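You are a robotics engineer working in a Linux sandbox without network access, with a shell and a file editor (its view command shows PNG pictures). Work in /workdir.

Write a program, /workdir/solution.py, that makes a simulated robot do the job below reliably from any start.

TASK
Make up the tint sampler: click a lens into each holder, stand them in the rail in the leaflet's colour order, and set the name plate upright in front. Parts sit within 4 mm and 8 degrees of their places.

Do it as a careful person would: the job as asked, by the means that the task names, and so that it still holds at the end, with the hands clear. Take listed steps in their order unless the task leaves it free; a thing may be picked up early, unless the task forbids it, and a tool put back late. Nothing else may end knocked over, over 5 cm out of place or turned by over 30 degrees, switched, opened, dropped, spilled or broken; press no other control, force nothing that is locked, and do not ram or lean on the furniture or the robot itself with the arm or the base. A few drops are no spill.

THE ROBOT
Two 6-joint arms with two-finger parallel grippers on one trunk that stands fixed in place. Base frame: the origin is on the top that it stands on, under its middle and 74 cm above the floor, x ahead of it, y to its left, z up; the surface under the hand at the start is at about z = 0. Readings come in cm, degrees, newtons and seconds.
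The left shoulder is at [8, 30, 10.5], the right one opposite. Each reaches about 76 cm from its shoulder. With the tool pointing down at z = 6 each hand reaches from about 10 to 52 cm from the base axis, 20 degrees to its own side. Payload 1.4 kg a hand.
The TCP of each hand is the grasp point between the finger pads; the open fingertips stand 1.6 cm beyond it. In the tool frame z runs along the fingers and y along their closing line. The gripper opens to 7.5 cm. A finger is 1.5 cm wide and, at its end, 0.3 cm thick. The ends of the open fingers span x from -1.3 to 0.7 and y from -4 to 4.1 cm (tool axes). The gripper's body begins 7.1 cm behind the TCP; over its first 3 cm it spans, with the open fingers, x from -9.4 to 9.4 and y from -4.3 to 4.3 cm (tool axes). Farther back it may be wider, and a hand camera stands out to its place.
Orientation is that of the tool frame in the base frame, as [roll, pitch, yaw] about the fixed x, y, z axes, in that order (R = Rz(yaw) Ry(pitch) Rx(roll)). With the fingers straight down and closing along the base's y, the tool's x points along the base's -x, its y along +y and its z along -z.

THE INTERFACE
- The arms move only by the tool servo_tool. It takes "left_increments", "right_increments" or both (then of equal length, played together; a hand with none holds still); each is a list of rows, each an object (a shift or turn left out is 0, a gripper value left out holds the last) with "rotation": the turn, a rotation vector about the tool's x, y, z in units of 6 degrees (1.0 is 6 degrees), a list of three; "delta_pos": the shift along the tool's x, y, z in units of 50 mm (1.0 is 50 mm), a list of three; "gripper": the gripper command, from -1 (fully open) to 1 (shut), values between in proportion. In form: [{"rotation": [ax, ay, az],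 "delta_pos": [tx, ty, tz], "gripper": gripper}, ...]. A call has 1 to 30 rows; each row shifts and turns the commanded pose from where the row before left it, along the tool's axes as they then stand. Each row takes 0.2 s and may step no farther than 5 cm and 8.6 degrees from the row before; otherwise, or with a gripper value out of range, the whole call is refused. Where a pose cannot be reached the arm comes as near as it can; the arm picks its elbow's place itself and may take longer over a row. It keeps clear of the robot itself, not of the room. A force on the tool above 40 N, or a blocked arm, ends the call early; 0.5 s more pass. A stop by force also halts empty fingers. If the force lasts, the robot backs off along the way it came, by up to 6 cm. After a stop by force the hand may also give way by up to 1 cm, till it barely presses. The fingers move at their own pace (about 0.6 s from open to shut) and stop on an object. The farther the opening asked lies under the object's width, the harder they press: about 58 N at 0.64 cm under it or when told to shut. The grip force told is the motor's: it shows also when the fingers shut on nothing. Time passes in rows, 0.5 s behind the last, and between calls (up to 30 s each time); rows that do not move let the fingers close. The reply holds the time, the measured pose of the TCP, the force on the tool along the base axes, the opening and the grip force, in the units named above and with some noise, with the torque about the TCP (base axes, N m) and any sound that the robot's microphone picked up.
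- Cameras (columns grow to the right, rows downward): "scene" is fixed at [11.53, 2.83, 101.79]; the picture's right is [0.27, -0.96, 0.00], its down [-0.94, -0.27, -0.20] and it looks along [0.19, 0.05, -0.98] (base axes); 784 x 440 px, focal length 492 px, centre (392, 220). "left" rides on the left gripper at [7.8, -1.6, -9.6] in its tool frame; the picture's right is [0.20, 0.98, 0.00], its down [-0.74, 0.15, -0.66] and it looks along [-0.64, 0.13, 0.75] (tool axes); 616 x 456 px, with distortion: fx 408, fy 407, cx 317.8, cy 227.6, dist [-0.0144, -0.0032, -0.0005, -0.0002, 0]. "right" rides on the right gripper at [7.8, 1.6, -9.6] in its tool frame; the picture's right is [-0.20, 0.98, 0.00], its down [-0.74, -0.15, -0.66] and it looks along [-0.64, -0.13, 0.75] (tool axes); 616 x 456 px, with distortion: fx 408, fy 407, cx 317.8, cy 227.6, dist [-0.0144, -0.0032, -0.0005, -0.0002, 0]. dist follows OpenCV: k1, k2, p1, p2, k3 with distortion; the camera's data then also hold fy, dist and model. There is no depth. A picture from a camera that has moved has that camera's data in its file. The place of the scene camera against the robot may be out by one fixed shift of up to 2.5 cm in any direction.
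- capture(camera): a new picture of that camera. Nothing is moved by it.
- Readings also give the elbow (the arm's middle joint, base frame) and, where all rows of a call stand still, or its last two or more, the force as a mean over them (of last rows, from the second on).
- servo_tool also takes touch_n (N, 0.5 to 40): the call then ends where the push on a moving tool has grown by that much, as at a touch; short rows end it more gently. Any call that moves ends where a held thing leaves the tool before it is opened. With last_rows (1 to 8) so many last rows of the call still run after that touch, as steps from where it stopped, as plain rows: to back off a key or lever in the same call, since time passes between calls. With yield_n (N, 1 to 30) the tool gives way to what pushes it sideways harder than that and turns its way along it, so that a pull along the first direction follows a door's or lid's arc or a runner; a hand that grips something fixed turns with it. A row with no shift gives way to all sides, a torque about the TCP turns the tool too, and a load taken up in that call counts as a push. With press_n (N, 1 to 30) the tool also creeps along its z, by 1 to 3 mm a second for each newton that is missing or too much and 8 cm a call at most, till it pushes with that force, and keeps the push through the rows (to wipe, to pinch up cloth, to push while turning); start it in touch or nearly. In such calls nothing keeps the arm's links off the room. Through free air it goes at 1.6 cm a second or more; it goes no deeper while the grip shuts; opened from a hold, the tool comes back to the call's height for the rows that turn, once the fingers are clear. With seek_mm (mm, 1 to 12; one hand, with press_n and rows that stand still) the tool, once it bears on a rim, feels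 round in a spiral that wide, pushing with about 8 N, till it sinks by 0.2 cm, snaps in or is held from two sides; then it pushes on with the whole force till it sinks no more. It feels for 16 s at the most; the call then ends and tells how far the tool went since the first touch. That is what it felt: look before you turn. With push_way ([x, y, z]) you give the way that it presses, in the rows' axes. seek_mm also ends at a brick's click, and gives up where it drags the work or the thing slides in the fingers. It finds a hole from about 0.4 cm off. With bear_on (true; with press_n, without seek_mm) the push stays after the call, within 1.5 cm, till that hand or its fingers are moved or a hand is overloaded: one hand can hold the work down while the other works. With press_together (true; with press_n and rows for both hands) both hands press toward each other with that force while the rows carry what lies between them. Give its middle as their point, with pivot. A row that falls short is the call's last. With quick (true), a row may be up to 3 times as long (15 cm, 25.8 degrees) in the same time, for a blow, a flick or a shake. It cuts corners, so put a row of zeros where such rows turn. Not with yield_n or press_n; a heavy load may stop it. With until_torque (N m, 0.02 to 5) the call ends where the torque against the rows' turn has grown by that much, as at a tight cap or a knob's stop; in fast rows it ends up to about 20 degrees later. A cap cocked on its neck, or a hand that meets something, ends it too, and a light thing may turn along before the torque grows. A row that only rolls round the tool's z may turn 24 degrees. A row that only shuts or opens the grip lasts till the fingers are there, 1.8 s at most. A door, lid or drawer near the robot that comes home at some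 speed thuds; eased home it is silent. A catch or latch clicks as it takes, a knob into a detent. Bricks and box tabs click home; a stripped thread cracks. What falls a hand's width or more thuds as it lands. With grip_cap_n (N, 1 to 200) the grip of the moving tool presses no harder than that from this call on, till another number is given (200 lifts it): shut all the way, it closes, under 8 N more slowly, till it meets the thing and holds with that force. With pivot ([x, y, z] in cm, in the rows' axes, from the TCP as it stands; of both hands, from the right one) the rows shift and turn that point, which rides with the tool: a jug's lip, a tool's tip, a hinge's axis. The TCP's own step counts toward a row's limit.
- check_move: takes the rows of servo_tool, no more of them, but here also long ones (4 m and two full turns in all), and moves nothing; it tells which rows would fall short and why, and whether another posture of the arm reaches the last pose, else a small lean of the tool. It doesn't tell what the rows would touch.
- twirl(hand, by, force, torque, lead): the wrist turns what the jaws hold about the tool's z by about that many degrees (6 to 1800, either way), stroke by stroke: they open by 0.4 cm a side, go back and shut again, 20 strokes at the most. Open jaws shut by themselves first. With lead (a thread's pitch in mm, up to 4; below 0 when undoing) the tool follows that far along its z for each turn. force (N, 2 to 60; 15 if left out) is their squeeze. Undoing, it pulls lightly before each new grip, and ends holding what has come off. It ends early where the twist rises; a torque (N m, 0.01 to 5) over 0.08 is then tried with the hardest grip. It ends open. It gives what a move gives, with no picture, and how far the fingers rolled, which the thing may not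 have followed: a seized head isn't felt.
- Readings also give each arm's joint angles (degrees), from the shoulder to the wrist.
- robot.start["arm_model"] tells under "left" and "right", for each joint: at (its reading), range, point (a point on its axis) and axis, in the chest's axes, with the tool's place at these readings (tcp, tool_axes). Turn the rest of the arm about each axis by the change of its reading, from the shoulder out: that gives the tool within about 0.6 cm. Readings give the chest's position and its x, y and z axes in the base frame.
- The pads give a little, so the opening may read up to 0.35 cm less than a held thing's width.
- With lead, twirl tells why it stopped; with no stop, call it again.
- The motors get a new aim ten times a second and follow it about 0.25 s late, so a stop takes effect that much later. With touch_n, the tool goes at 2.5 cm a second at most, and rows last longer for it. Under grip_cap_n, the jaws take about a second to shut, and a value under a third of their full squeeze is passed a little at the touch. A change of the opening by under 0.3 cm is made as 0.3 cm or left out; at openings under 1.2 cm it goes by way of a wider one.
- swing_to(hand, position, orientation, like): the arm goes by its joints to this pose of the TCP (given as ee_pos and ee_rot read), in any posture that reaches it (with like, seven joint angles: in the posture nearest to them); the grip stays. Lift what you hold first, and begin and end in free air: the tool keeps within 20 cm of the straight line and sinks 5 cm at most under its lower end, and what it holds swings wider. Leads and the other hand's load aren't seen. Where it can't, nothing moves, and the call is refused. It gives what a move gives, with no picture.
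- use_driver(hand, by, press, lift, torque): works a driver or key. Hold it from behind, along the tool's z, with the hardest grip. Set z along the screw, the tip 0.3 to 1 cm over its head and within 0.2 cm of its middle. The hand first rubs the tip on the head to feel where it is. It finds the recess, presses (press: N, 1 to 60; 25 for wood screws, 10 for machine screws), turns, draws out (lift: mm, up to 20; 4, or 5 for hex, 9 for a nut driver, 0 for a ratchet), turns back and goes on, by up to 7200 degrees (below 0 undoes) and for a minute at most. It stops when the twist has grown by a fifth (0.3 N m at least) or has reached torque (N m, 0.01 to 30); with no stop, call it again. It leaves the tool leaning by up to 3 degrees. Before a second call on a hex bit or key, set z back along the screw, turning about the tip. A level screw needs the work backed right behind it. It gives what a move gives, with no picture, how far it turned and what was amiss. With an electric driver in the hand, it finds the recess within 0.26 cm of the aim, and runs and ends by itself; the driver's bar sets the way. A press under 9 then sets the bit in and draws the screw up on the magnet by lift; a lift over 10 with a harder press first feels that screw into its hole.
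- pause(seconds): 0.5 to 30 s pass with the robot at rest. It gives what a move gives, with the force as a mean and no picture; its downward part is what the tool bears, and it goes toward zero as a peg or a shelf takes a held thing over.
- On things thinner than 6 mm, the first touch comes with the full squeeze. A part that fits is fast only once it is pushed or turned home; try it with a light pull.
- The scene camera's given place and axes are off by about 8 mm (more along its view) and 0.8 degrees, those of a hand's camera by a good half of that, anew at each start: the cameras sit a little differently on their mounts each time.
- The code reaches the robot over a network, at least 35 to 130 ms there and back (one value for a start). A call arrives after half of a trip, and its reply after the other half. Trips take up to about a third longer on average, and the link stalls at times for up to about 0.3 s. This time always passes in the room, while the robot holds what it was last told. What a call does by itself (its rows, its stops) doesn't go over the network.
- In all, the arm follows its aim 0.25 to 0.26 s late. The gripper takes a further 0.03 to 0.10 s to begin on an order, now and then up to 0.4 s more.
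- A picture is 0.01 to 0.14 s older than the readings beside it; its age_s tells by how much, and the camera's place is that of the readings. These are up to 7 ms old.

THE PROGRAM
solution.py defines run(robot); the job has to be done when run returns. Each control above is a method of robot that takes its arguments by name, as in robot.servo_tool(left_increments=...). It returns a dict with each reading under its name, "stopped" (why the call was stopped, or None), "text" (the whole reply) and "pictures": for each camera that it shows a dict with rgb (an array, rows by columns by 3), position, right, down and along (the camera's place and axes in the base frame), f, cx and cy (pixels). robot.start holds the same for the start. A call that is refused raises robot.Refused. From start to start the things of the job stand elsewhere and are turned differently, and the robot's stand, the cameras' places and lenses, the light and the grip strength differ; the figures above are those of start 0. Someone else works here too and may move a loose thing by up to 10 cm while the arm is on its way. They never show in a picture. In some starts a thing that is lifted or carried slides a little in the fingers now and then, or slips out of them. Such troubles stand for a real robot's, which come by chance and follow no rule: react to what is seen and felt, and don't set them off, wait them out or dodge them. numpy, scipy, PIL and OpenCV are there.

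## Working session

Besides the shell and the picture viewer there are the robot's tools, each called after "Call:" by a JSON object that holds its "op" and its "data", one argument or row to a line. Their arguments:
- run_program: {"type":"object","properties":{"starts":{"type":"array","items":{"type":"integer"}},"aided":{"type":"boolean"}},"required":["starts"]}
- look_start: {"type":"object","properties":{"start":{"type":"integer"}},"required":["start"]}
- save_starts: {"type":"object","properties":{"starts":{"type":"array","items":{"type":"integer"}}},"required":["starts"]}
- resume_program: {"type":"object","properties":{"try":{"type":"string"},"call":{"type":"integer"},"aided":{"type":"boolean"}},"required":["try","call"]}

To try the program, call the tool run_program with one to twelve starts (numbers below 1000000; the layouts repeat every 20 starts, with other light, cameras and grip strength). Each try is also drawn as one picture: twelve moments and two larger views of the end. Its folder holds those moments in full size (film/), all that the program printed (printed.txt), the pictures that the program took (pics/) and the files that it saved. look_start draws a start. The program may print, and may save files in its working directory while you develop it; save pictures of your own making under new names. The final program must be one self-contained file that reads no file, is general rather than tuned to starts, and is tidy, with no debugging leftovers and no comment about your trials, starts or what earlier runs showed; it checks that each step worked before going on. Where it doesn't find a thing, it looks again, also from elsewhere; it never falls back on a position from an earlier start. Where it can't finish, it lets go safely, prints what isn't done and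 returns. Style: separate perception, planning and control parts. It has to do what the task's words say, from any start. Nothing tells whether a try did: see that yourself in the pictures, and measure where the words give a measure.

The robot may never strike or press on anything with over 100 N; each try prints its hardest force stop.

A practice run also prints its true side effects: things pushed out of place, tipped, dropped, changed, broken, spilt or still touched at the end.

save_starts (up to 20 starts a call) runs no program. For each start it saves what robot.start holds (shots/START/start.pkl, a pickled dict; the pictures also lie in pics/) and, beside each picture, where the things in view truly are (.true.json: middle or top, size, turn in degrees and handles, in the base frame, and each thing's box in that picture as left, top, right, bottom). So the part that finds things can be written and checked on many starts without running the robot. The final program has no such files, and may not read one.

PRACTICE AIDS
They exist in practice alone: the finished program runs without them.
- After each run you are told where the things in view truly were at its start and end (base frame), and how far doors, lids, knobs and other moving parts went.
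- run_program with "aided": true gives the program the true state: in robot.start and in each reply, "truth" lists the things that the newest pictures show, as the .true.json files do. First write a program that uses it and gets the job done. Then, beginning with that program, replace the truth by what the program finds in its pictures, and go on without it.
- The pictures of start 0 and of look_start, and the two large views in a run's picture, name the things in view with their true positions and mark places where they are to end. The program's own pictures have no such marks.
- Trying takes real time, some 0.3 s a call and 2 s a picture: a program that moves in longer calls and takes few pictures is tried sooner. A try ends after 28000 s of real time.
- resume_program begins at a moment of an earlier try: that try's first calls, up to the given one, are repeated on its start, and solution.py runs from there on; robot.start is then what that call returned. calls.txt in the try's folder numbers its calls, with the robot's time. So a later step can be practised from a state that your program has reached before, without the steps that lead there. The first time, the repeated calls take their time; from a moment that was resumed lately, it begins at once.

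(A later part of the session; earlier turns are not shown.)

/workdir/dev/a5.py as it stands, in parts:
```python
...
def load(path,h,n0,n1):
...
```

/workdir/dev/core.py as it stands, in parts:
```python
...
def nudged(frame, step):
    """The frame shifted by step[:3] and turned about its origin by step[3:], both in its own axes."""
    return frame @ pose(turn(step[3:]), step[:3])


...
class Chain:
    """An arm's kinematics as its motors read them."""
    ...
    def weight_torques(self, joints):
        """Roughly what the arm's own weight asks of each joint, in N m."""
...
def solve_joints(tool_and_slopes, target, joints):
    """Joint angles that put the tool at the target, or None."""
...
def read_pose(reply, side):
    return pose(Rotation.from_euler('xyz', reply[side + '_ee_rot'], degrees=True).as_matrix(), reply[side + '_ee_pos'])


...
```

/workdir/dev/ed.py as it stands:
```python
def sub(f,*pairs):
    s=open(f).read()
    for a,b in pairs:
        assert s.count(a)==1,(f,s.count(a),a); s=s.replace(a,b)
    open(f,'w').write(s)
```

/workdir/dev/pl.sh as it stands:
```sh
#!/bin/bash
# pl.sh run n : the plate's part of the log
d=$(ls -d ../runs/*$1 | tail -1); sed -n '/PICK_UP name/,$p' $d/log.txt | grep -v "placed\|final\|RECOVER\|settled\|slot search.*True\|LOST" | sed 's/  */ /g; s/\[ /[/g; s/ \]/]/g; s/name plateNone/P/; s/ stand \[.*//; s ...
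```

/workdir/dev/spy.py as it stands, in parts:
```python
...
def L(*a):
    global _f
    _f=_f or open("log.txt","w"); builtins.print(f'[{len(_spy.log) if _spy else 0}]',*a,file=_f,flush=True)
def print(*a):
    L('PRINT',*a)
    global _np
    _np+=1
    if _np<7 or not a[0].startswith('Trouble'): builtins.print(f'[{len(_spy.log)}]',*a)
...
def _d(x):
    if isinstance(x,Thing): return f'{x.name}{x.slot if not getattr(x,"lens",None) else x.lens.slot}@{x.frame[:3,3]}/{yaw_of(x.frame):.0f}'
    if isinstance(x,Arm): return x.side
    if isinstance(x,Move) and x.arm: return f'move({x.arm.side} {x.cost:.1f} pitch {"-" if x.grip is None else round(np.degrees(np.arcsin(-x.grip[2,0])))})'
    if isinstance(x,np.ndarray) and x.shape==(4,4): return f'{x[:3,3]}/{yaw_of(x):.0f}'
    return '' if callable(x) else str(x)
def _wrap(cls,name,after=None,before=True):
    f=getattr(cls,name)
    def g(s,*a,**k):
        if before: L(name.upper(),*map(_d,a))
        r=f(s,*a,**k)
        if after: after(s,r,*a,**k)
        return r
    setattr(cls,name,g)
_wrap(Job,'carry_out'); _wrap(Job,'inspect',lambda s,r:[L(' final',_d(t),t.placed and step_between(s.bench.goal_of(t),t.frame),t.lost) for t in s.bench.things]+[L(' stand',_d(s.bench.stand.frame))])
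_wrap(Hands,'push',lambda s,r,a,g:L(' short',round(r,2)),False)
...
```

Call:
{"op": "run_program", "data": {
  "starts": [200,201,205,207,208,209],
  "aided": true
}}

```text
start 200: the program crashed; ended at 153 s after 90 calls; force stops 0; side effects: none; picture: runs/020_start200/film.png
truly, at the start (base frame, cm): black lens holder middle [28.7, 32.1, 1.3], turned -87.0 degrees; black lens holder middle [28.7, 24.0, 1.3], turned -94.0 degrees; black lens holder middle [28.7, 15.3, 1.3], turned -88.0 degrees; black lens holder middle [28.7, 7.0, 1.3], turned -90.0 degrees; black lens holder middle [28.7, -1.3, 1.3], turned -93.0 degrees; black lens holder middle [28.7, -10.0, 1.3], turned -86.0 degrees; black lens holder middle [28.7, -18.1, 1.3], turned -92.0 degrees; cream name plate middle [28.5, -27.5, 2.6], turned 0.0 degrees; yellow lens middle [46.0, 41.5, 2.3], turned -90.0 degrees; orange lens middle [46.0, -20.0, 2.3], turned -90.0 degrees; pink lens middle [38.5, 34.0, 2.3], turned -90.0 degrees; purple lens middle [38.5, -27.5, 2.3], turned -90.0 degrees; blue lens middle [46.0, 34.0, 2.3], turned -90.0 degrees; green lens middle [38.5, -20.0, 2.3], turned -90.0 degrees; grey lens middle [38.5, 41.5, 2.3], turned -90.0 degrees; oak sample stand middle [43.5, 7.0, 3.5], turned -90.0 degrees
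truly, at the end (base frame, cm): black lens holder middle [28.7, 32.1, 1.3], turned -87.0 degrees; black lens holder middle [28.7, 24.0, 1.3], turned -94.0 degrees; black lens holder middle [28.7, 15.3, 1.3], turned -88.0 degrees; black lens holder middle [28.7, 7.0, 1.3], turned -90.0 degrees; black lens holder middle [28.7, -1.3, 1.3], turned -93.0 degrees; black lens holder middle [28.7, -10.0, 1.3], turned -86.0 degrees; black lens holder middle [28.7, -18.1, 1.3], turned -92.0 degrees; cream name plate middle [39.5, 7.0, 4.2], turned 90.0 degrees; yellow lens middle [46.0, 41.5, 2.3], turned -90.0 degrees; orange lens middle [46.0, -20.0, 2.3], turned -90.0 degrees; pink lens middle [38.5, 34.0, 2.3], turned -90.0 degrees; purple lens middle [38.5, -27.5, 2.3], turned -90.0 degrees; blue lens middle [46.0, 34.0, 2.3], turned -90.0 degrees; green lens middle [38.5, -20.0, 2.3], turned -90.0 degrees; grey lens middle [38.5, 41.5, 2.3], turned -90.0 degrees; lens sample board middle [36.0, 7.0, 1.1], turned -90.0 degrees
[60] Trouble: the name plate has slid in the fingers.
Traceback (most recent call last):
  File "solution.py", line 2476, in run
    try: _run(_spy)
         ~~~~^^^^^^
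  File "solution.py", line 2394, in run
    job.attempt(job.carry_out)
    ~~~~~~~~~~~^^^^^^^^^^^^^^^
  File "solution.py", line 2235, in attempt
    step(*arguments)
    ~~~~^^^^^^^^^^^^
  File "solution.py", line 2432, in g
    r=f(s,*a,**k)
  File "solution.py", line 2228, in carry_out
    thing.troubles += not self.attempt(step, thing)
                          ~~~~~~~~~~~~^^^^^^^^^^^^^
  File "solution.py", line 2235, in attempt
    step(*arguments)
    ~~~~^^^^^^^^^^^^
  File "solution.py", line 2344, in place
    self.inspect(lambda: not thing.lost)
    ~~~~~~~~~~~~^^^^^^^^^^^^^^^^^^^^^^^^
  File "solution.py", line 2433, in g
    if after: after(s,r,*a,**k)
              ~~~~~^^^^^^^^^^^^
TypeError: <lambda>() takes 2 positional arguments but 3 were given

start 201: the program crashed; ended at 133 s after 76 calls; force stops 0; side effects: none; picture: runs/020_start201/film.png
truly, at the start (base frame, cm): black lens holder middle [28.7, 22.1, 1.3], turned -87.0 degrees; black lens holder middle [28.7, 14.0, 1.3], turned -94.0 degrees; black lens holder middle [28.7, 5.3, 1.3], turned -88.0 degrees; black lens holder middle [28.7, -3.0, 1.3], turned -90.0 degrees; black lens holder middle [28.7, -11.3, 1.3], turned -93.0 degrees; black lens holder middle [28.7, -20.0, 1.3], turned -86.0 degrees; black lens holder middle [28.7, -28.1, 1.3], turned -92.0 degrees; cream name plate middle [28.5, -37.5, 2.6], turned 0.0 degrees; yellow lens middle [46.0, 31.5, 2.3], turned -90.0 degrees; orange lens middle [46.0, -30.0, 2.3], turned -90.0 degrees; pink lens middle [38.5, 24.0, 2.3], turned -90.0 degrees; purple lens middle [38.5, -37.5, 2.3], turned -90.0 degrees; blue lens middle [46.0, 24.0, 2.3], turned -90.0 degrees; green lens middle [38.5, -30.0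, 2.3], turned -90.0 degrees; grey lens middle [38.5, 31.5, 2.3], turned -90.0 degrees; oak sample stand middle [43.5, -3.0, 3.5], turned -90.0 degrees
truly, at the end (base frame, cm): black lens holder middle [28.7, 22.1, 1.3], turned -87.0 degrees; black lens holder middle [28.7, 14.0, 1.3], turned -94.0 degrees; black lens holder middle [28.7, 5.3, 1.3], turned -88.0 degrees; black lens holder middle [28.7, -3.0, 1.3], turned -90.0 degrees; black lens holder middle [28.7, -11.3, 1.3], turned -93.0 degrees; black lens holder middle [28.7, -20.0, 1.3], turned -86.0 degrees; black lens holder middle [28.7, -28.1, 1.3], turned -92.0 degrees; cream name plate middle [39.6, -3.1, 4.2], turned 90.0 degrees; yellow lens middle [46.0, 31.5, 2.3], turned -90.0 degrees; orange lens middle [46.0, -30.0, 2.3], turned -90.0 degrees; pink lens middle [38.5, 24.0, 2.3], turned -90.0 degrees; purple lens middle [38.5, -37.5, 2.3], turned -90.0 degrees; blue lens middle [46.0, 24.0, 2.3], turned -90.0 degrees; green lens middle [38.5, -30.0, 2.3], turned -90.0 degrees; grey lens middle [38.5, 31.5, 2.3], turned -90.0 degrees; lens sample board middle [36.0, -3.0, 1.1], turned -90.0 degrees
Traceback (most recent call last):
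  File "solution.py", line 2476, in run
    try: _run(_spy)
         ~~~~^^^^^^
  File "solution.py", line 2394, in run
    job.attempt(job.carry_out)
    ~~~~~~~~~~~^^^^^^^^^^^^^^^
  File "solution.py", line 2235, in attempt
    step(*arguments)
    ~~~~^^^^^^^^^^^^
  File "solution.py", line 2432, in g
    r=f(s,*a,**k)
  File "solution.py", line 2228, in carry_out
    thing.troubles += not self.attempt(step, thing)
                          ~~~~~~~~~~~~^^^^^^^^^^^^^
  File "solution.py", line 2235, in attempt
    step(*arguments)
    ~~~~^^^^^^^^^^^^
  File "solution.py", line 2344, in place
    self.inspect(lambda: not thing.lost)
    ~~~~~~~~~~~~^^^^^^^^^^^^^^^^^^^^^^^^
  File "solution.py", line 2433, in g
    if after: after(s,r,*a,**k)
              ~~~~~^^^^^^^^^^^^
TypeError: <lambda>() takes 2 positional arguments but 3 were given

start 205: the program crashed; ended at 162 s after 92 calls; force stops 0; side effects: none; picture: runs/020_start205/film.png
truly, at the start (base frame, cm): black lens holder middle [23.7, 12.1, 1.3], turned -87.0 degrees; black lens holder middle [23.7, 4.0, 1.3], turned -94.0 degrees; black lens holder middle [25.2, -4.3, 1.3], turned 91.0 degrees; black lens holder middle [23.9, -13.0, 1.3], turned 86.0 degrees; black lens holder middle [23.7, -21.3, 1.3], turned -93.0 degrees; black lens holder middle [23.7, -30.0, 1.3], turned -86.0 degrees; black lens holder middle [23.7, -38.1, 1.3], turned -92.0 degrees; cream name plate middle [23.5, -47.5, 2.6], turned 0.0 degrees; yellow lens middle [41.0, 21.5, 2.3], turned -90.0 degrees; orange lens middle [41.0, -40.0, 2.3], turned -90.0 degrees; pink lens middle [33.5, 14.0, 2.3], turned -90.0 degrees; purple lens middle [33.5, -47.5, 2.3], turned -90.0 degrees; blue lens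 middle [41.0, 14.0, 2.3], turned -90.0 degrees; green lens middle [33.5, -40.0, 2.3], turned -90.0 degrees; grey lens middle [33.5, 21.5, 2.3], turned -90.0 degrees; oak sample stand middle [38.5, -13.0, 3.5], turned -90.0 degrees
truly, at the end (base frame, cm): black lens holder middle [23.7, 12.1, 1.3], turned -87.0 degrees; black lens holder middle [23.7, 4.0, 1.3], turned -94.0 degrees; black lens holder middle [25.2, -4.3, 1.3], turned 91.0 degrees; black lens holder middle [23.9, -13.0, 1.3], turned 86.0 degrees; black lens holder middle [23.7, -21.3, 1.3], turned -93.0 degrees; black lens holder middle [23.7, -30.0, 1.3], turned -86.0 degrees; black lens holder middle [23.7, -38.1, 1.3], turned -92.0 degrees; cream name plate middle [34.5, -13.0, 4.2], turned 90.0 degrees; yellow lens middle [41.0, 21.5, 2.3], turned -90.0 degrees; orange lens middle [41.0, -40.0, 2.3], turned -90.0 degrees; pink lens middle [33.5, 14.0, 2.3], turned -90.0 degrees; purple lens middle [33.5, -47.5, 2.3], turned -90.0 degrees; blue lens middle [41.0, 14.0, 2.3], turned -90.0 degrees; green lens middle [33.5, -40.0, 2.3], turned -90.0 degrees; grey lens middle [33.5, 21.5, 2.3], turned -90.0 degrees; lens sample board middle [31.0, -13.0, 1.1], turned -90.0 degrees
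Traceback (most recent call last):
  File "solution.py", line 2476, in run
    try: _run(_spy)
         ~~~~^^^^^^
  File "solution.py", line 2394, in run
    job.attempt(job.carry_out)
    ~~~~~~~~~~~^^^^^^^^^^^^^^^
  File "solution.py", line 2235, in attempt
    step(*arguments)
    ~~~~^^^^^^^^^^^^
  File "solution.py", line 2432, in g
    r=f(s,*a,**k)
  File "solution.py", line 2228, in carry_out
    thing.troubles += not self.attempt(step, thing)
                          ~~~~~~~~~~~~^^^^^^^^^^^^^
  File "solution.py", line 2235, in attempt
    step(*arguments)
    ~~~~^^^^^^^^^^^^
  File "solution.py", line 2344, in place
    self.inspect(lambda: not thing.lost)
    ~~~~~~~~~~~~^^^^^^^^^^^^^^^^^^^^^^^^
  File "solution.py", line 2433, in g
    if after: after(s,r,*a,**k)
              ~~~~~^^^^^^^^^^^^
TypeError: <lambda>() takes 2 positional arguments but 3 were given

start 207: the program crashed; ended at 152 s after 90 calls; force stops 0; side effects: none; picture: runs/020_start207/film.png
truly, at the start (base frame, cm): black lens holder middle [23.7, 32.1, 1.3], turned -87.0 degrees; black lens holder middle [23.7, 24.0, 1.3], turned -94.0 degrees; black lens holder middle [23.7, 15.3, 1.3], turned -88.0 degrees; black lens holder middle [23.7, 7.0, 1.3], turned -90.0 degrees; black lens holder middle [23.7, -1.3, 1.3], turned -93.0 degrees; black lens holder middle [23.7, -10.0, 1.3], turned -86.0 degrees; black lens holder middle [23.7, -18.1, 1.3], turned -92.0 degrees; cream name plate middle [23.5, -27.5, 2.6], turned 0.0 degrees; yellow lens middle [41.0, 41.5, 2.3], turned -90.0 degrees; orange lens middle [41.0, -20.0, 2.3], turned -90.0 degrees; pink lens middle [33.5, 34.0, 2.3], turned -90.0 degrees; purple lens middle [33.5, -27.5,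 2.3], turned -90.0 degrees; blue lens middle [41.0, 34.0, 2.3], turned -90.0 degrees; green lens middle [33.5, -20.0, 2.3], turned -90.0 degrees; grey lens middle [33.5, 41.5, 2.3], turned -90.0 degrees; oak sample stand middle [38.5, 7.0, 3.5], turned -90.0 degrees
truly, at the end (base frame, cm): black lens holder middle [23.7, 32.1, 1.3], turned -87.0 degrees; black lens holder middle [23.7, 24.0, 1.3], turned -94.0 degrees; black lens holder middle [23.7, 15.3, 1.3], turned -88.0 degrees; black lens holder middle [23.7, 7.0, 1.3], turned -90.0 degrees; black lens holder middle [23.7, -1.3, 1.3], turned -93.0 degrees; black lens holder middle [23.7, -10.0, 1.3], turned -86.0 degrees; black lens holder middle [23.7, -18.1, 1.3], turned -92.0 degrees; cream name plate middle [34.4, 7.1, 4.2], turned 90.0 degrees; orange lens middle [41.0, -20.0, 2.3], turned -90.0 degrees; purple lens middle [33.5, -27.5, 2.3], turned -90.0 degrees; green lens middle [33.5, -20.0, 2.3], turned -90.0 degrees; lens sample board middle [31.0, 7.0, 1.1], turned -90.0 degrees; oak sample stand middle [38.5, 7.0, 3.5], turned -90.0 degrees; tint sampler leaflet middle [58.6, 10.5, 13.3], turned -91.0 degrees; stock box board middle [33.5, 5.0, -20.6], turned -90.0 degrees
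Traceback (most recent call last):
  File "solution.py", line 2476, in run
    try: _run(_spy)
         ~~~~^^^^^^
  File "solution.py", line 2394, in run
    job.attempt(job.carry_out)
    ~~~~~~~~~~~^^^^^^^^^^^^^^^
  File "solution.py", line 2235, in attempt
    step(*arguments)
    ~~~~^^^^^^^^^^^^
  File "solution.py", line 2432, in g
    r=f(s,*a,**k)
  File "solution.py", line 2228, in carry_out
    thing.troubles += not self.attempt(step, thing)
                          ~~~~~~~~~~~~^^^^^^^^^^^^^
  File "solution.py", line 2235, in attempt
    step(*arguments)
    ~~~~^^^^^^^^^^^^
  File "solution.py", line 2344, in place
    self.inspect(lambda: not thing.lost)
    ~~~~~~~~~~~~^^^^^^^^^^^^^^^^^^^^^^^^
  File "solution.py", line 2433, in g
    if after: after(s,r,*a,**k)
              ~~~~~^^^^^^^^^^^^
TypeError: <lambda>() takes 2 positional arguments but 3 were given

start 208: the program crashed; ended at 149 s after 89 calls; force stops 0; side effects: none; picture: runs/020_start208/film.png
truly, at the start (base frame, cm): black lens holder middle [28.7, 27.1, 1.3], turned -87.0 degrees; black lens holder middle [28.7, 19.0, 1.3], turned -94.0 degrees; black lens holder middle [28.7, 10.3, 1.3], turned -88.0 degrees; black lens holder middle [28.7, 2.0, 1.3], turned -90.0 degrees; black lens holder middle [28.7, -6.3, 1.3], turned -93.0 degrees; black lens holder middle [28.7, -23.1, 1.3], turned -92.0 degrees; cream name plate middle [28.5, -32.5, 2.6], turned 0.0 degrees; yellow lens middle [46.0, 36.5, 2.3], turned -90.0 degrees; orange lens middle [46.0, -25.0, 2.3], turned -90.0 degrees; pink lens middle [38.5, 29.0, 2.3], turned -90.0 degrees; purple lens middle [38.5, -32.5, 2.3], turned -90.0 degrees; blue lens middle [46.0, 29.0, 2.3], turned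 -90.0 degrees; green lens middle [38.5, -25.0, 2.3], turned -90.0 degrees; grey lens middle [38.5, 36.5, 2.3], turned -90.0 degrees; oak sample stand middle [43.5, 2.0, 3.5], turned -90.0 degrees; lens sample board middle [36.0, 2.0, 1.1], turned -90.0 degrees
truly, at the end (base frame, cm): black lens holder middle [28.7, 27.1, 1.3], turned -87.0 degrees; black lens holder middle [28.7, 19.0, 1.3], turned -94.0 degrees; black lens holder middle [28.7, 10.3, 1.3], turned -88.0 degrees; black lens holder middle [28.7, 2.0, 1.3], turned -90.0 degrees; black lens holder middle [28.7, -6.3, 1.3], turned -93.0 degrees; black lens holder middle [30.4, -13.9, 1.3], turned 94.0 degrees; black lens holder middle [28.7, -23.1, 1.3], turned -92.0 degrees; cream name plate middle [39.5, 2.0, 4.2], turned 90.0 degrees; yellow lens middle [46.0, 36.5, 2.3], turned -90.0 degrees; orange lens middle [46.0, -25.0, 2.3], turned -90.0 degrees; pink lens middle [38.5, 29.0, 2.3], turned -90.0 degrees; purple lens middle [38.5, -32.5, 2.3], turned -90.0 degrees; blue lens middle [46.0, 29.0, 2.3], turned -90.0 degrees; green lens middle [38.5, -25.0, 2.3], turned -90.0 degrees; grey lens middle [38.5, 36.5, 2.3], turned -90.0 degrees; lens sample board middle [36.0, 2.0, 1.1], turned -90.0 degrees
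Traceback (most recent call last):
  File "solution.py", line 2476, in run
    try: _run(_spy)
         ~~~~^^^^^^
  File "solution.py", line 2394, in run
    job.attempt(job.carry_out)
    ~~~~~~~~~~~^^^^^^^^^^^^^^^
  File "solution.py", line 2235, in attempt
    step(*arguments)
    ~~~~^^^^^^^^^^^^
  File "solution.py", line 2432, in g
    r=f(s,*a,**k)
  File "solution.py", line 2228, in carry_out
    thing.troubles += not self.attempt(step, thing)
                          ~~~~~~~~~~~~^^^^^^^^^^^^^
  File "solution.py", line 2235, in attempt
    step(*arguments)
    ~~~~^^^^^^^^^^^^
  File "solution.py", line 2344, in place
    self.inspect(lambda: not thing.lost)
    ~~~~~~~~~~~~^^^^^^^^^^^^^^^^^^^^^^^^
  File "solution.py", line 2433, in g
    if after: after(s,r,*a,**k)
              ~~~~~^^^^^^^^^^^^
TypeError: <lambda>() takes 2 positional arguments but 3 were given

start 209: the program crashed; ended at 135 s after 76 calls; force stops 0; side effects: none; picture: runs/020_start209/film.png
truly, at the start (base frame, cm): black lens holder middle [23.7, -4.7, 1.3], turned -88.0 degrees; black lens holder middle [23.7, -13.0, 1.3], turned -90.0 degrees; black lens holder middle [23.8, -20.4, 1.3], turned 82.0 degrees; black lens holder middle [23.7, -30.0, 1.3], turned -86.0 degrees; black lens holder middle [23.7, -38.1, 1.3], turned -92.0 degrees; cream name plate middle [23.5, -47.5, 2.6], turned 0.0 degrees; yellow lens middle [41.0, 21.5, 2.3], turned -90.0 degrees; orange lens middle [41.0, -40.0, 2.3], turned -90.0 degrees; purple lens middle [33.5, -47.5, 2.3], turned -90.0 degrees; blue lens middle [41.0, 14.0, 2.3], turned -90.0 degrees; green lens middle [33.5, -40.0, 2.3], turned -90.0 degrees; oak sample stand middle [38.5, -13.0, 3.5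], turned -90.0 degrees; lens sample board middle [31.0, -13.0, 1.1], turned -90.0 degrees; tint sampler leaflet middle [60.6, -16.9, 13.3], turned -93.0 degrees; stock box board middle [33.5, -15.0, -20.6], turned -90.0 degrees; brown divider middle [31.5, -48.2, -18.7], turned 0.0 degrees
truly, at the end (base frame, cm): black lens holder middle [23.7, 4.0, 1.3], turned -94.0 degrees; black lens holder middle [23.7, -4.7, 1.3], turned -88.0 degrees; black lens holder middle [23.7, -13.0, 1.3], turned -90.0 degrees; black lens holder middle [23.8, -20.4, 1.3], turned 82.0 degrees; black lens holder middle [23.7, -30.0, 1.3], turned -86.0 degrees; black lens holder middle [23.7, -38.1, 1.3], turned -92.0 degrees; cream name plate middle [34.5, -13.1, 4.2], turned 90.0 degrees; orange lens middle [41.0, -40.0, 2.3], turned -90.0 degrees; purple lens middle [33.5, -47.5, 2.3], turned -90.0 degrees; green lens middle [33.5, -40.0, 2.3], turned -90.0 degrees; grey lens middle [33.5, 21.5, 2.3], turned -90.0 degrees; lens sample board middle [31.0, -13.0, 1.1], turned -90.0 degrees; oak sample stand middle [38.5, -13.0, 3.5], turned -90.0 degrees; tint sampler leaflet middle [60.6, -16.9, 13.3], turned -93.0 degrees; stock box board middle [33.5, -15.0, -20.6], turned -90.0 degrees
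Traceback (most recent call last):
  File "solution.py", line 2476, in run
    try: _run(_spy)
         ~~~~^^^^^^
  File "solution.py", line 2394, in run
    job.attempt(job.carry_out)
    ~~~~~~~~~~~^^^^^^^^^^^^^^^
  File "solution.py", line 2235, in attempt
    step(*arguments)
    ~~~~^^^^^^^^^^^^
  File "solution.py", line 2432, in g
    r=f(s,*a,**k)
  File "solution.py", line 2228, in carry_out
    thing.troubles += not self.attempt(step, thing)
                          ~~~~~~~~~~~~^^^^^^^^^^^^^
  File "solution.py", line 2235, in attempt
    step(*arguments)
    ~~~~^^^^^^^^^^^^
  File "solution.py", line 2344, in place
    self.inspect(lambda: not thing.lost)
    ~~~~~~~~~~~~^^^^^^^^^^^^^^^^^^^^^^^^
  File "solution.py", line 2433, in g
    if after: after(s,r,*a,**k)
              ~~~~~^^^^^^^^^^^^
TypeError: <lambda>() takes 2 positional arguments but 3 were given
```

```bash
cd /workdir/dev; export OMP_NUM_THREADS=1 OPENBLAS_NUM_THREADS=1; python3 - <<'E'
from ed import sub
sub('spy.py',
("""        if after: after(s,r,*a,**k)
""","""        if after:
            try: after(s,r,*a,**k)
            except Exception as e: L('SPYERR',name,repr(e))
"""),
("_wrap(Job,'inspect',lambda s,r:[L(' final'","_wrap(Job,'inspect',lambda s,r,*a:a or [L(' final'"),
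("_wrap(Job,'carry_out'); ","_wrap(Job,'carry_out'); "),
("+[L(' stand',_d(s.bench.stand.frame))])","+[L(' stand',_d(s.bench.stand.frame))],False)"))
E
for s in 200 205; do echo == $s; W=120 ./pl.sh 020_start$s 24 | grep -v PARK; done; for s in 201 207 208 209; do W=120 ./pl.sh 020_start$s 24 | grep "short\|slot search\|Trouble"; done; python3 pc.py 020_start200 -o $(grep "look.*load" ../runs/020_start200/log.txt | sed 's/^\[\([0-9]*\).*/\1/' | head -3)
```

```text
== 200
[45] PICK_UP P@[-13.75 -34.47 0.9]/0 move(right 1.2 pitch 20)
[48] confirmed P@[-13.74 -34.47 0.9]/-0 0.84 185 
[52] confirmed P@[-13.72 -34.49 0.9]/0 0.62 258 
[55] confirmed P@[-13.7 -34.5 0.9]/-0 0.62 257 
[58] INSERT right [-3.85 -0.01 2.5]/90
[60] look load [-1.05 -0.01 -0.09 0.29 -0.75 0.54] 0.88 0.2
[60] PRINT Trouble: the name plate has slid in the fingers.
[62] PICK_UP P@[-13.7 -34.5 0.9]/-0 move(right 0.0 pitch -)
[62] INSERT right [-3.94 -0.03 2.5]/90
[64] look load [-0. -0. -0. -0.05 -0.01 -0.01] 0.89 0.2
[65] foot [-0.21 0.03 1.02] err [0.37 0.01 0.57 -0.26 0.63 0.46]
[79] look load [-0. 0. -0. 0.02 0.02 0.02] 0.93 0.2
[82] foot [0.06 -0.09 0.18] err [-0.02 -0.1 0.13 -0.12 0.15 0.16]
[83] foot [0.1 -0.09 0.12] err [-0.13 -0.1 -0.08 -0.01 -0.1 -0.07]
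[84] press 4 force [0.69 0.46 5.12] off [0.04 0.05 -0.18] 
[84] short 0.15
[86] let go P@[-3.97 0.13 2.43]/90 [0.05 -0.04 -0.07 0.15 0.13 -0.02]
[88] INSPECT 
[90] slot search P@[-3.92 0.04 2.45]/90 False [0.01 0.02 -0.05 1.34 0.25 -0.35] 1.0 142
[90] cpu 29
== 205
[51] PICK_UP P@[-14.83 -34.49 0.9]/-0 move(right 0.3 pitch 0)
[54] confirmed P@[-14.82 -34.43 0.9]/0 0.96 226 
[62] confirmed P@[-14.81 -34.47 0.9]/-0 0.89 328 
[65] INSERT right [-3.84 -0.06 2.5]/90
[67] look load [0.03 -0. 0. 0.26 0.09 0.13] 0.84 0.22
[68] foot [-0.07 0.1 1.68] err [0.05 0.09 0. -0.16 0.36 -0.02]
[70] look load [0.02 0. 0. 0.06 0.01 0.] 0.92 0.22
[82] look load [0.02 0. 0. 0.01 0.05 0.] 0.86 0.22
[84] foot [-0.06 0.12 0.22] err [0.06 0.1 0.08 -0.06 0.03 -0.39]
[85] foot [-0.08 0.04 0.04] err [0.08 0.04 -0.04 0.06 -0.06 -0.02]
[86] press 4 force [-0.26 0.28 5.24] off [-0.09 -0.07 -0.05] 
[86] short 0.09
[88] let go P@[-4.07 -0.04 2.49]/90 [-0.07 0.09 -0.01 0.04 -0.06 0.02]
[90] INSPECT 
[92] slot search P@[-3.92 -0.06 2.48]/90 False [-0.02 -0.06 -0.02 -0.34 0.07 0.09] 1.0 158
[92] cpu 30
[70] short 0.1
[76] slot search P@[-3.87 -0.09 2.46]/90 False [-0.07 -0.06 -0.04 0.43 0.01 -0.09] 1.0 162
[84] short 0.02
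[90] slot search P@[-4.04 0.12 2.43]/90 False [0.07 0.06 -0.07 0.55 -0.12 0.15] 1.0 159
[83] short 0.07
[89] slot search P@[-3.98 0.09 2.47]/90 False [0.05 -0. -0.03 -0.68 0.07 0.03] 1.0 152
[70] short -0.01
[76] slot search P@[-3.99 -0.05 2.47]/90 False [-0.06 -0.01 -0.03 -0.28 0.22 -0.14] 1.0 160
```

```bash
cd /workdir/dev; export OMP_NUM_THREADS=1 OPENBLAS_NUM_THREADS=1; cat > fr.py <<'E'
import pickle,glob,numpy as np,core as S
np.set_printoptions(precision=2,suppress=True,linewidth=200)
D=[]
for n,d in enumerate(sorted(glob.glob('../runs/017*/log.pkl'))):
    start,log=pickle.load(open(d,'rb'))
    for si,side in enumerate(('left','right')):
        ch=S.Chain(start,side); C=S.read_pose(start,side); q=ch.home
        for i,(nm,k,r) in enumerate(log):
            if nm!='servo_tool' or side+'_increments' not in k: continue
            rows=k[side+'_increments']; Cs=[C]
            for w in rows:
                C=S.nudged(C,np.r_[5*np.array(w.get('delta_pos',[0,0,0])),6*np.array(w.get('rotation',[0,0,0]))]); Cs.append(C)
            if 'out of reach' in r['text']: break
            q0=q; q=S.solve_joints(ch.tool_and_slopes,S.read_pose(r,side),np.array(r[side+'_joint angles'])[ch.moving])
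            if q is None: q=q0; continue
            if r['stopped']: C=S.read_pose(r,side); continue
            if len(rows)>=6 and not rows[-1] and not rows[-2] and np.linalg.norm(r.get(side+'_mean force',r[side+'_force']))<99:
                a=S.solve_joints(ch.tool_and_slopes,C,q); b=S.solve_joints(ch.tool_and_slopes,Cs[max(1,len(Cs)-7)],q)
                if a is None or b is None: continue
                D.append((2*n+si,i,len(rows),a-q,a-b,q-q0,ch.weight_torques(q),q,S.read_pose(r,side)[2,3]))
pickle.dump(D,open('fr.pkl','wb')); print(len(D))
E
python3 fr.py; cat > fr2.py <<'E'
import pickle,numpy as np
from scipy.optimize import least_squares
np.set_printoptions(precision=3,suppress=True,linewidth=200)
D=pickle.load(open('fr.pkl','rb')); A=np.array([d[0] for d in D]); L,M,Q,T=(np.array([d[i] for d in D]) for i in (3,4,5,6))
for j in range(6):
    m=(np.abs(M[:,j])>0.8)&(np.abs(Q[:,j])>1.2)&(np.sign(M[:,j])==np.sign(Q[:,j])); w=np.sign(M[m,j]); t=T[m,j]; y=L[m,j]; a=A[m]
    ids=np.unique(a); E=(a[:,None]==ids).astype(float); out=[]
    for X in (np.c_[E,E*w[:,None]],np.c_[E,E*w[:,None],t-t.mean(),w*(np.abs(t)-np.abs(t).mean())]):
        r=least_squares(lambda p:X@p-y,np.linalg.lstsq(X,y,rcond=None)[0],jac=lambda p:X,loss='soft_l1',f_scale=0.1); e=r.fun; out.append((1.48*np.median(np.abs(e)),e.std()))
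    k=len(ids); print(j,m.sum(),'tau %.2f+-%.2f'%(t.mean(),t.std()),np.array(out).ravel(),'a %.2f+-%.2f b %.2f+-%.2f'%(r.x[:k].mean(),r.x[:k].std(),r.x[k:2*k].mean(),r.x[k:2*k].std()),r.x[-2:])
E
python3 fr2.py
```

```text
2649
0 1281 tau 0.00+-0.00 [0.178 0.195 0.178 0.195] a -0.00+-0.12 b 0.34+-0.06 [-4.35  11.982]
1 1485 tau 5.79+-2.26 [0.262 0.302 0.207 0.259] a -0.08+-0.13 b 0.97+-0.06 [-0.013  0.089]
2 2043 tau 4.64+-0.48 [0.306 0.358 0.292 0.351] a -0.25+-0.20 b 0.92+-0.05 [-0.03  0.16]
3 2008 tau 0.15+-0.50 [0.268 0.328 0.245 0.304] a 0.00+-0.18 b 0.61+-0.07 [-0.114  0.359]
4 268 tau 0.00+-0.13 [0.134 0.183 0.132 0.183] a 0.00+-0.19 b 0.62+-0.14 [-0.018  0.029]
5 1016 tau -0.00+-0.02 [0.199 0.213 0.193 0.212] a -0.01+-0.13 b 0.53+-0.08 [ 1.381 -2.198]
```

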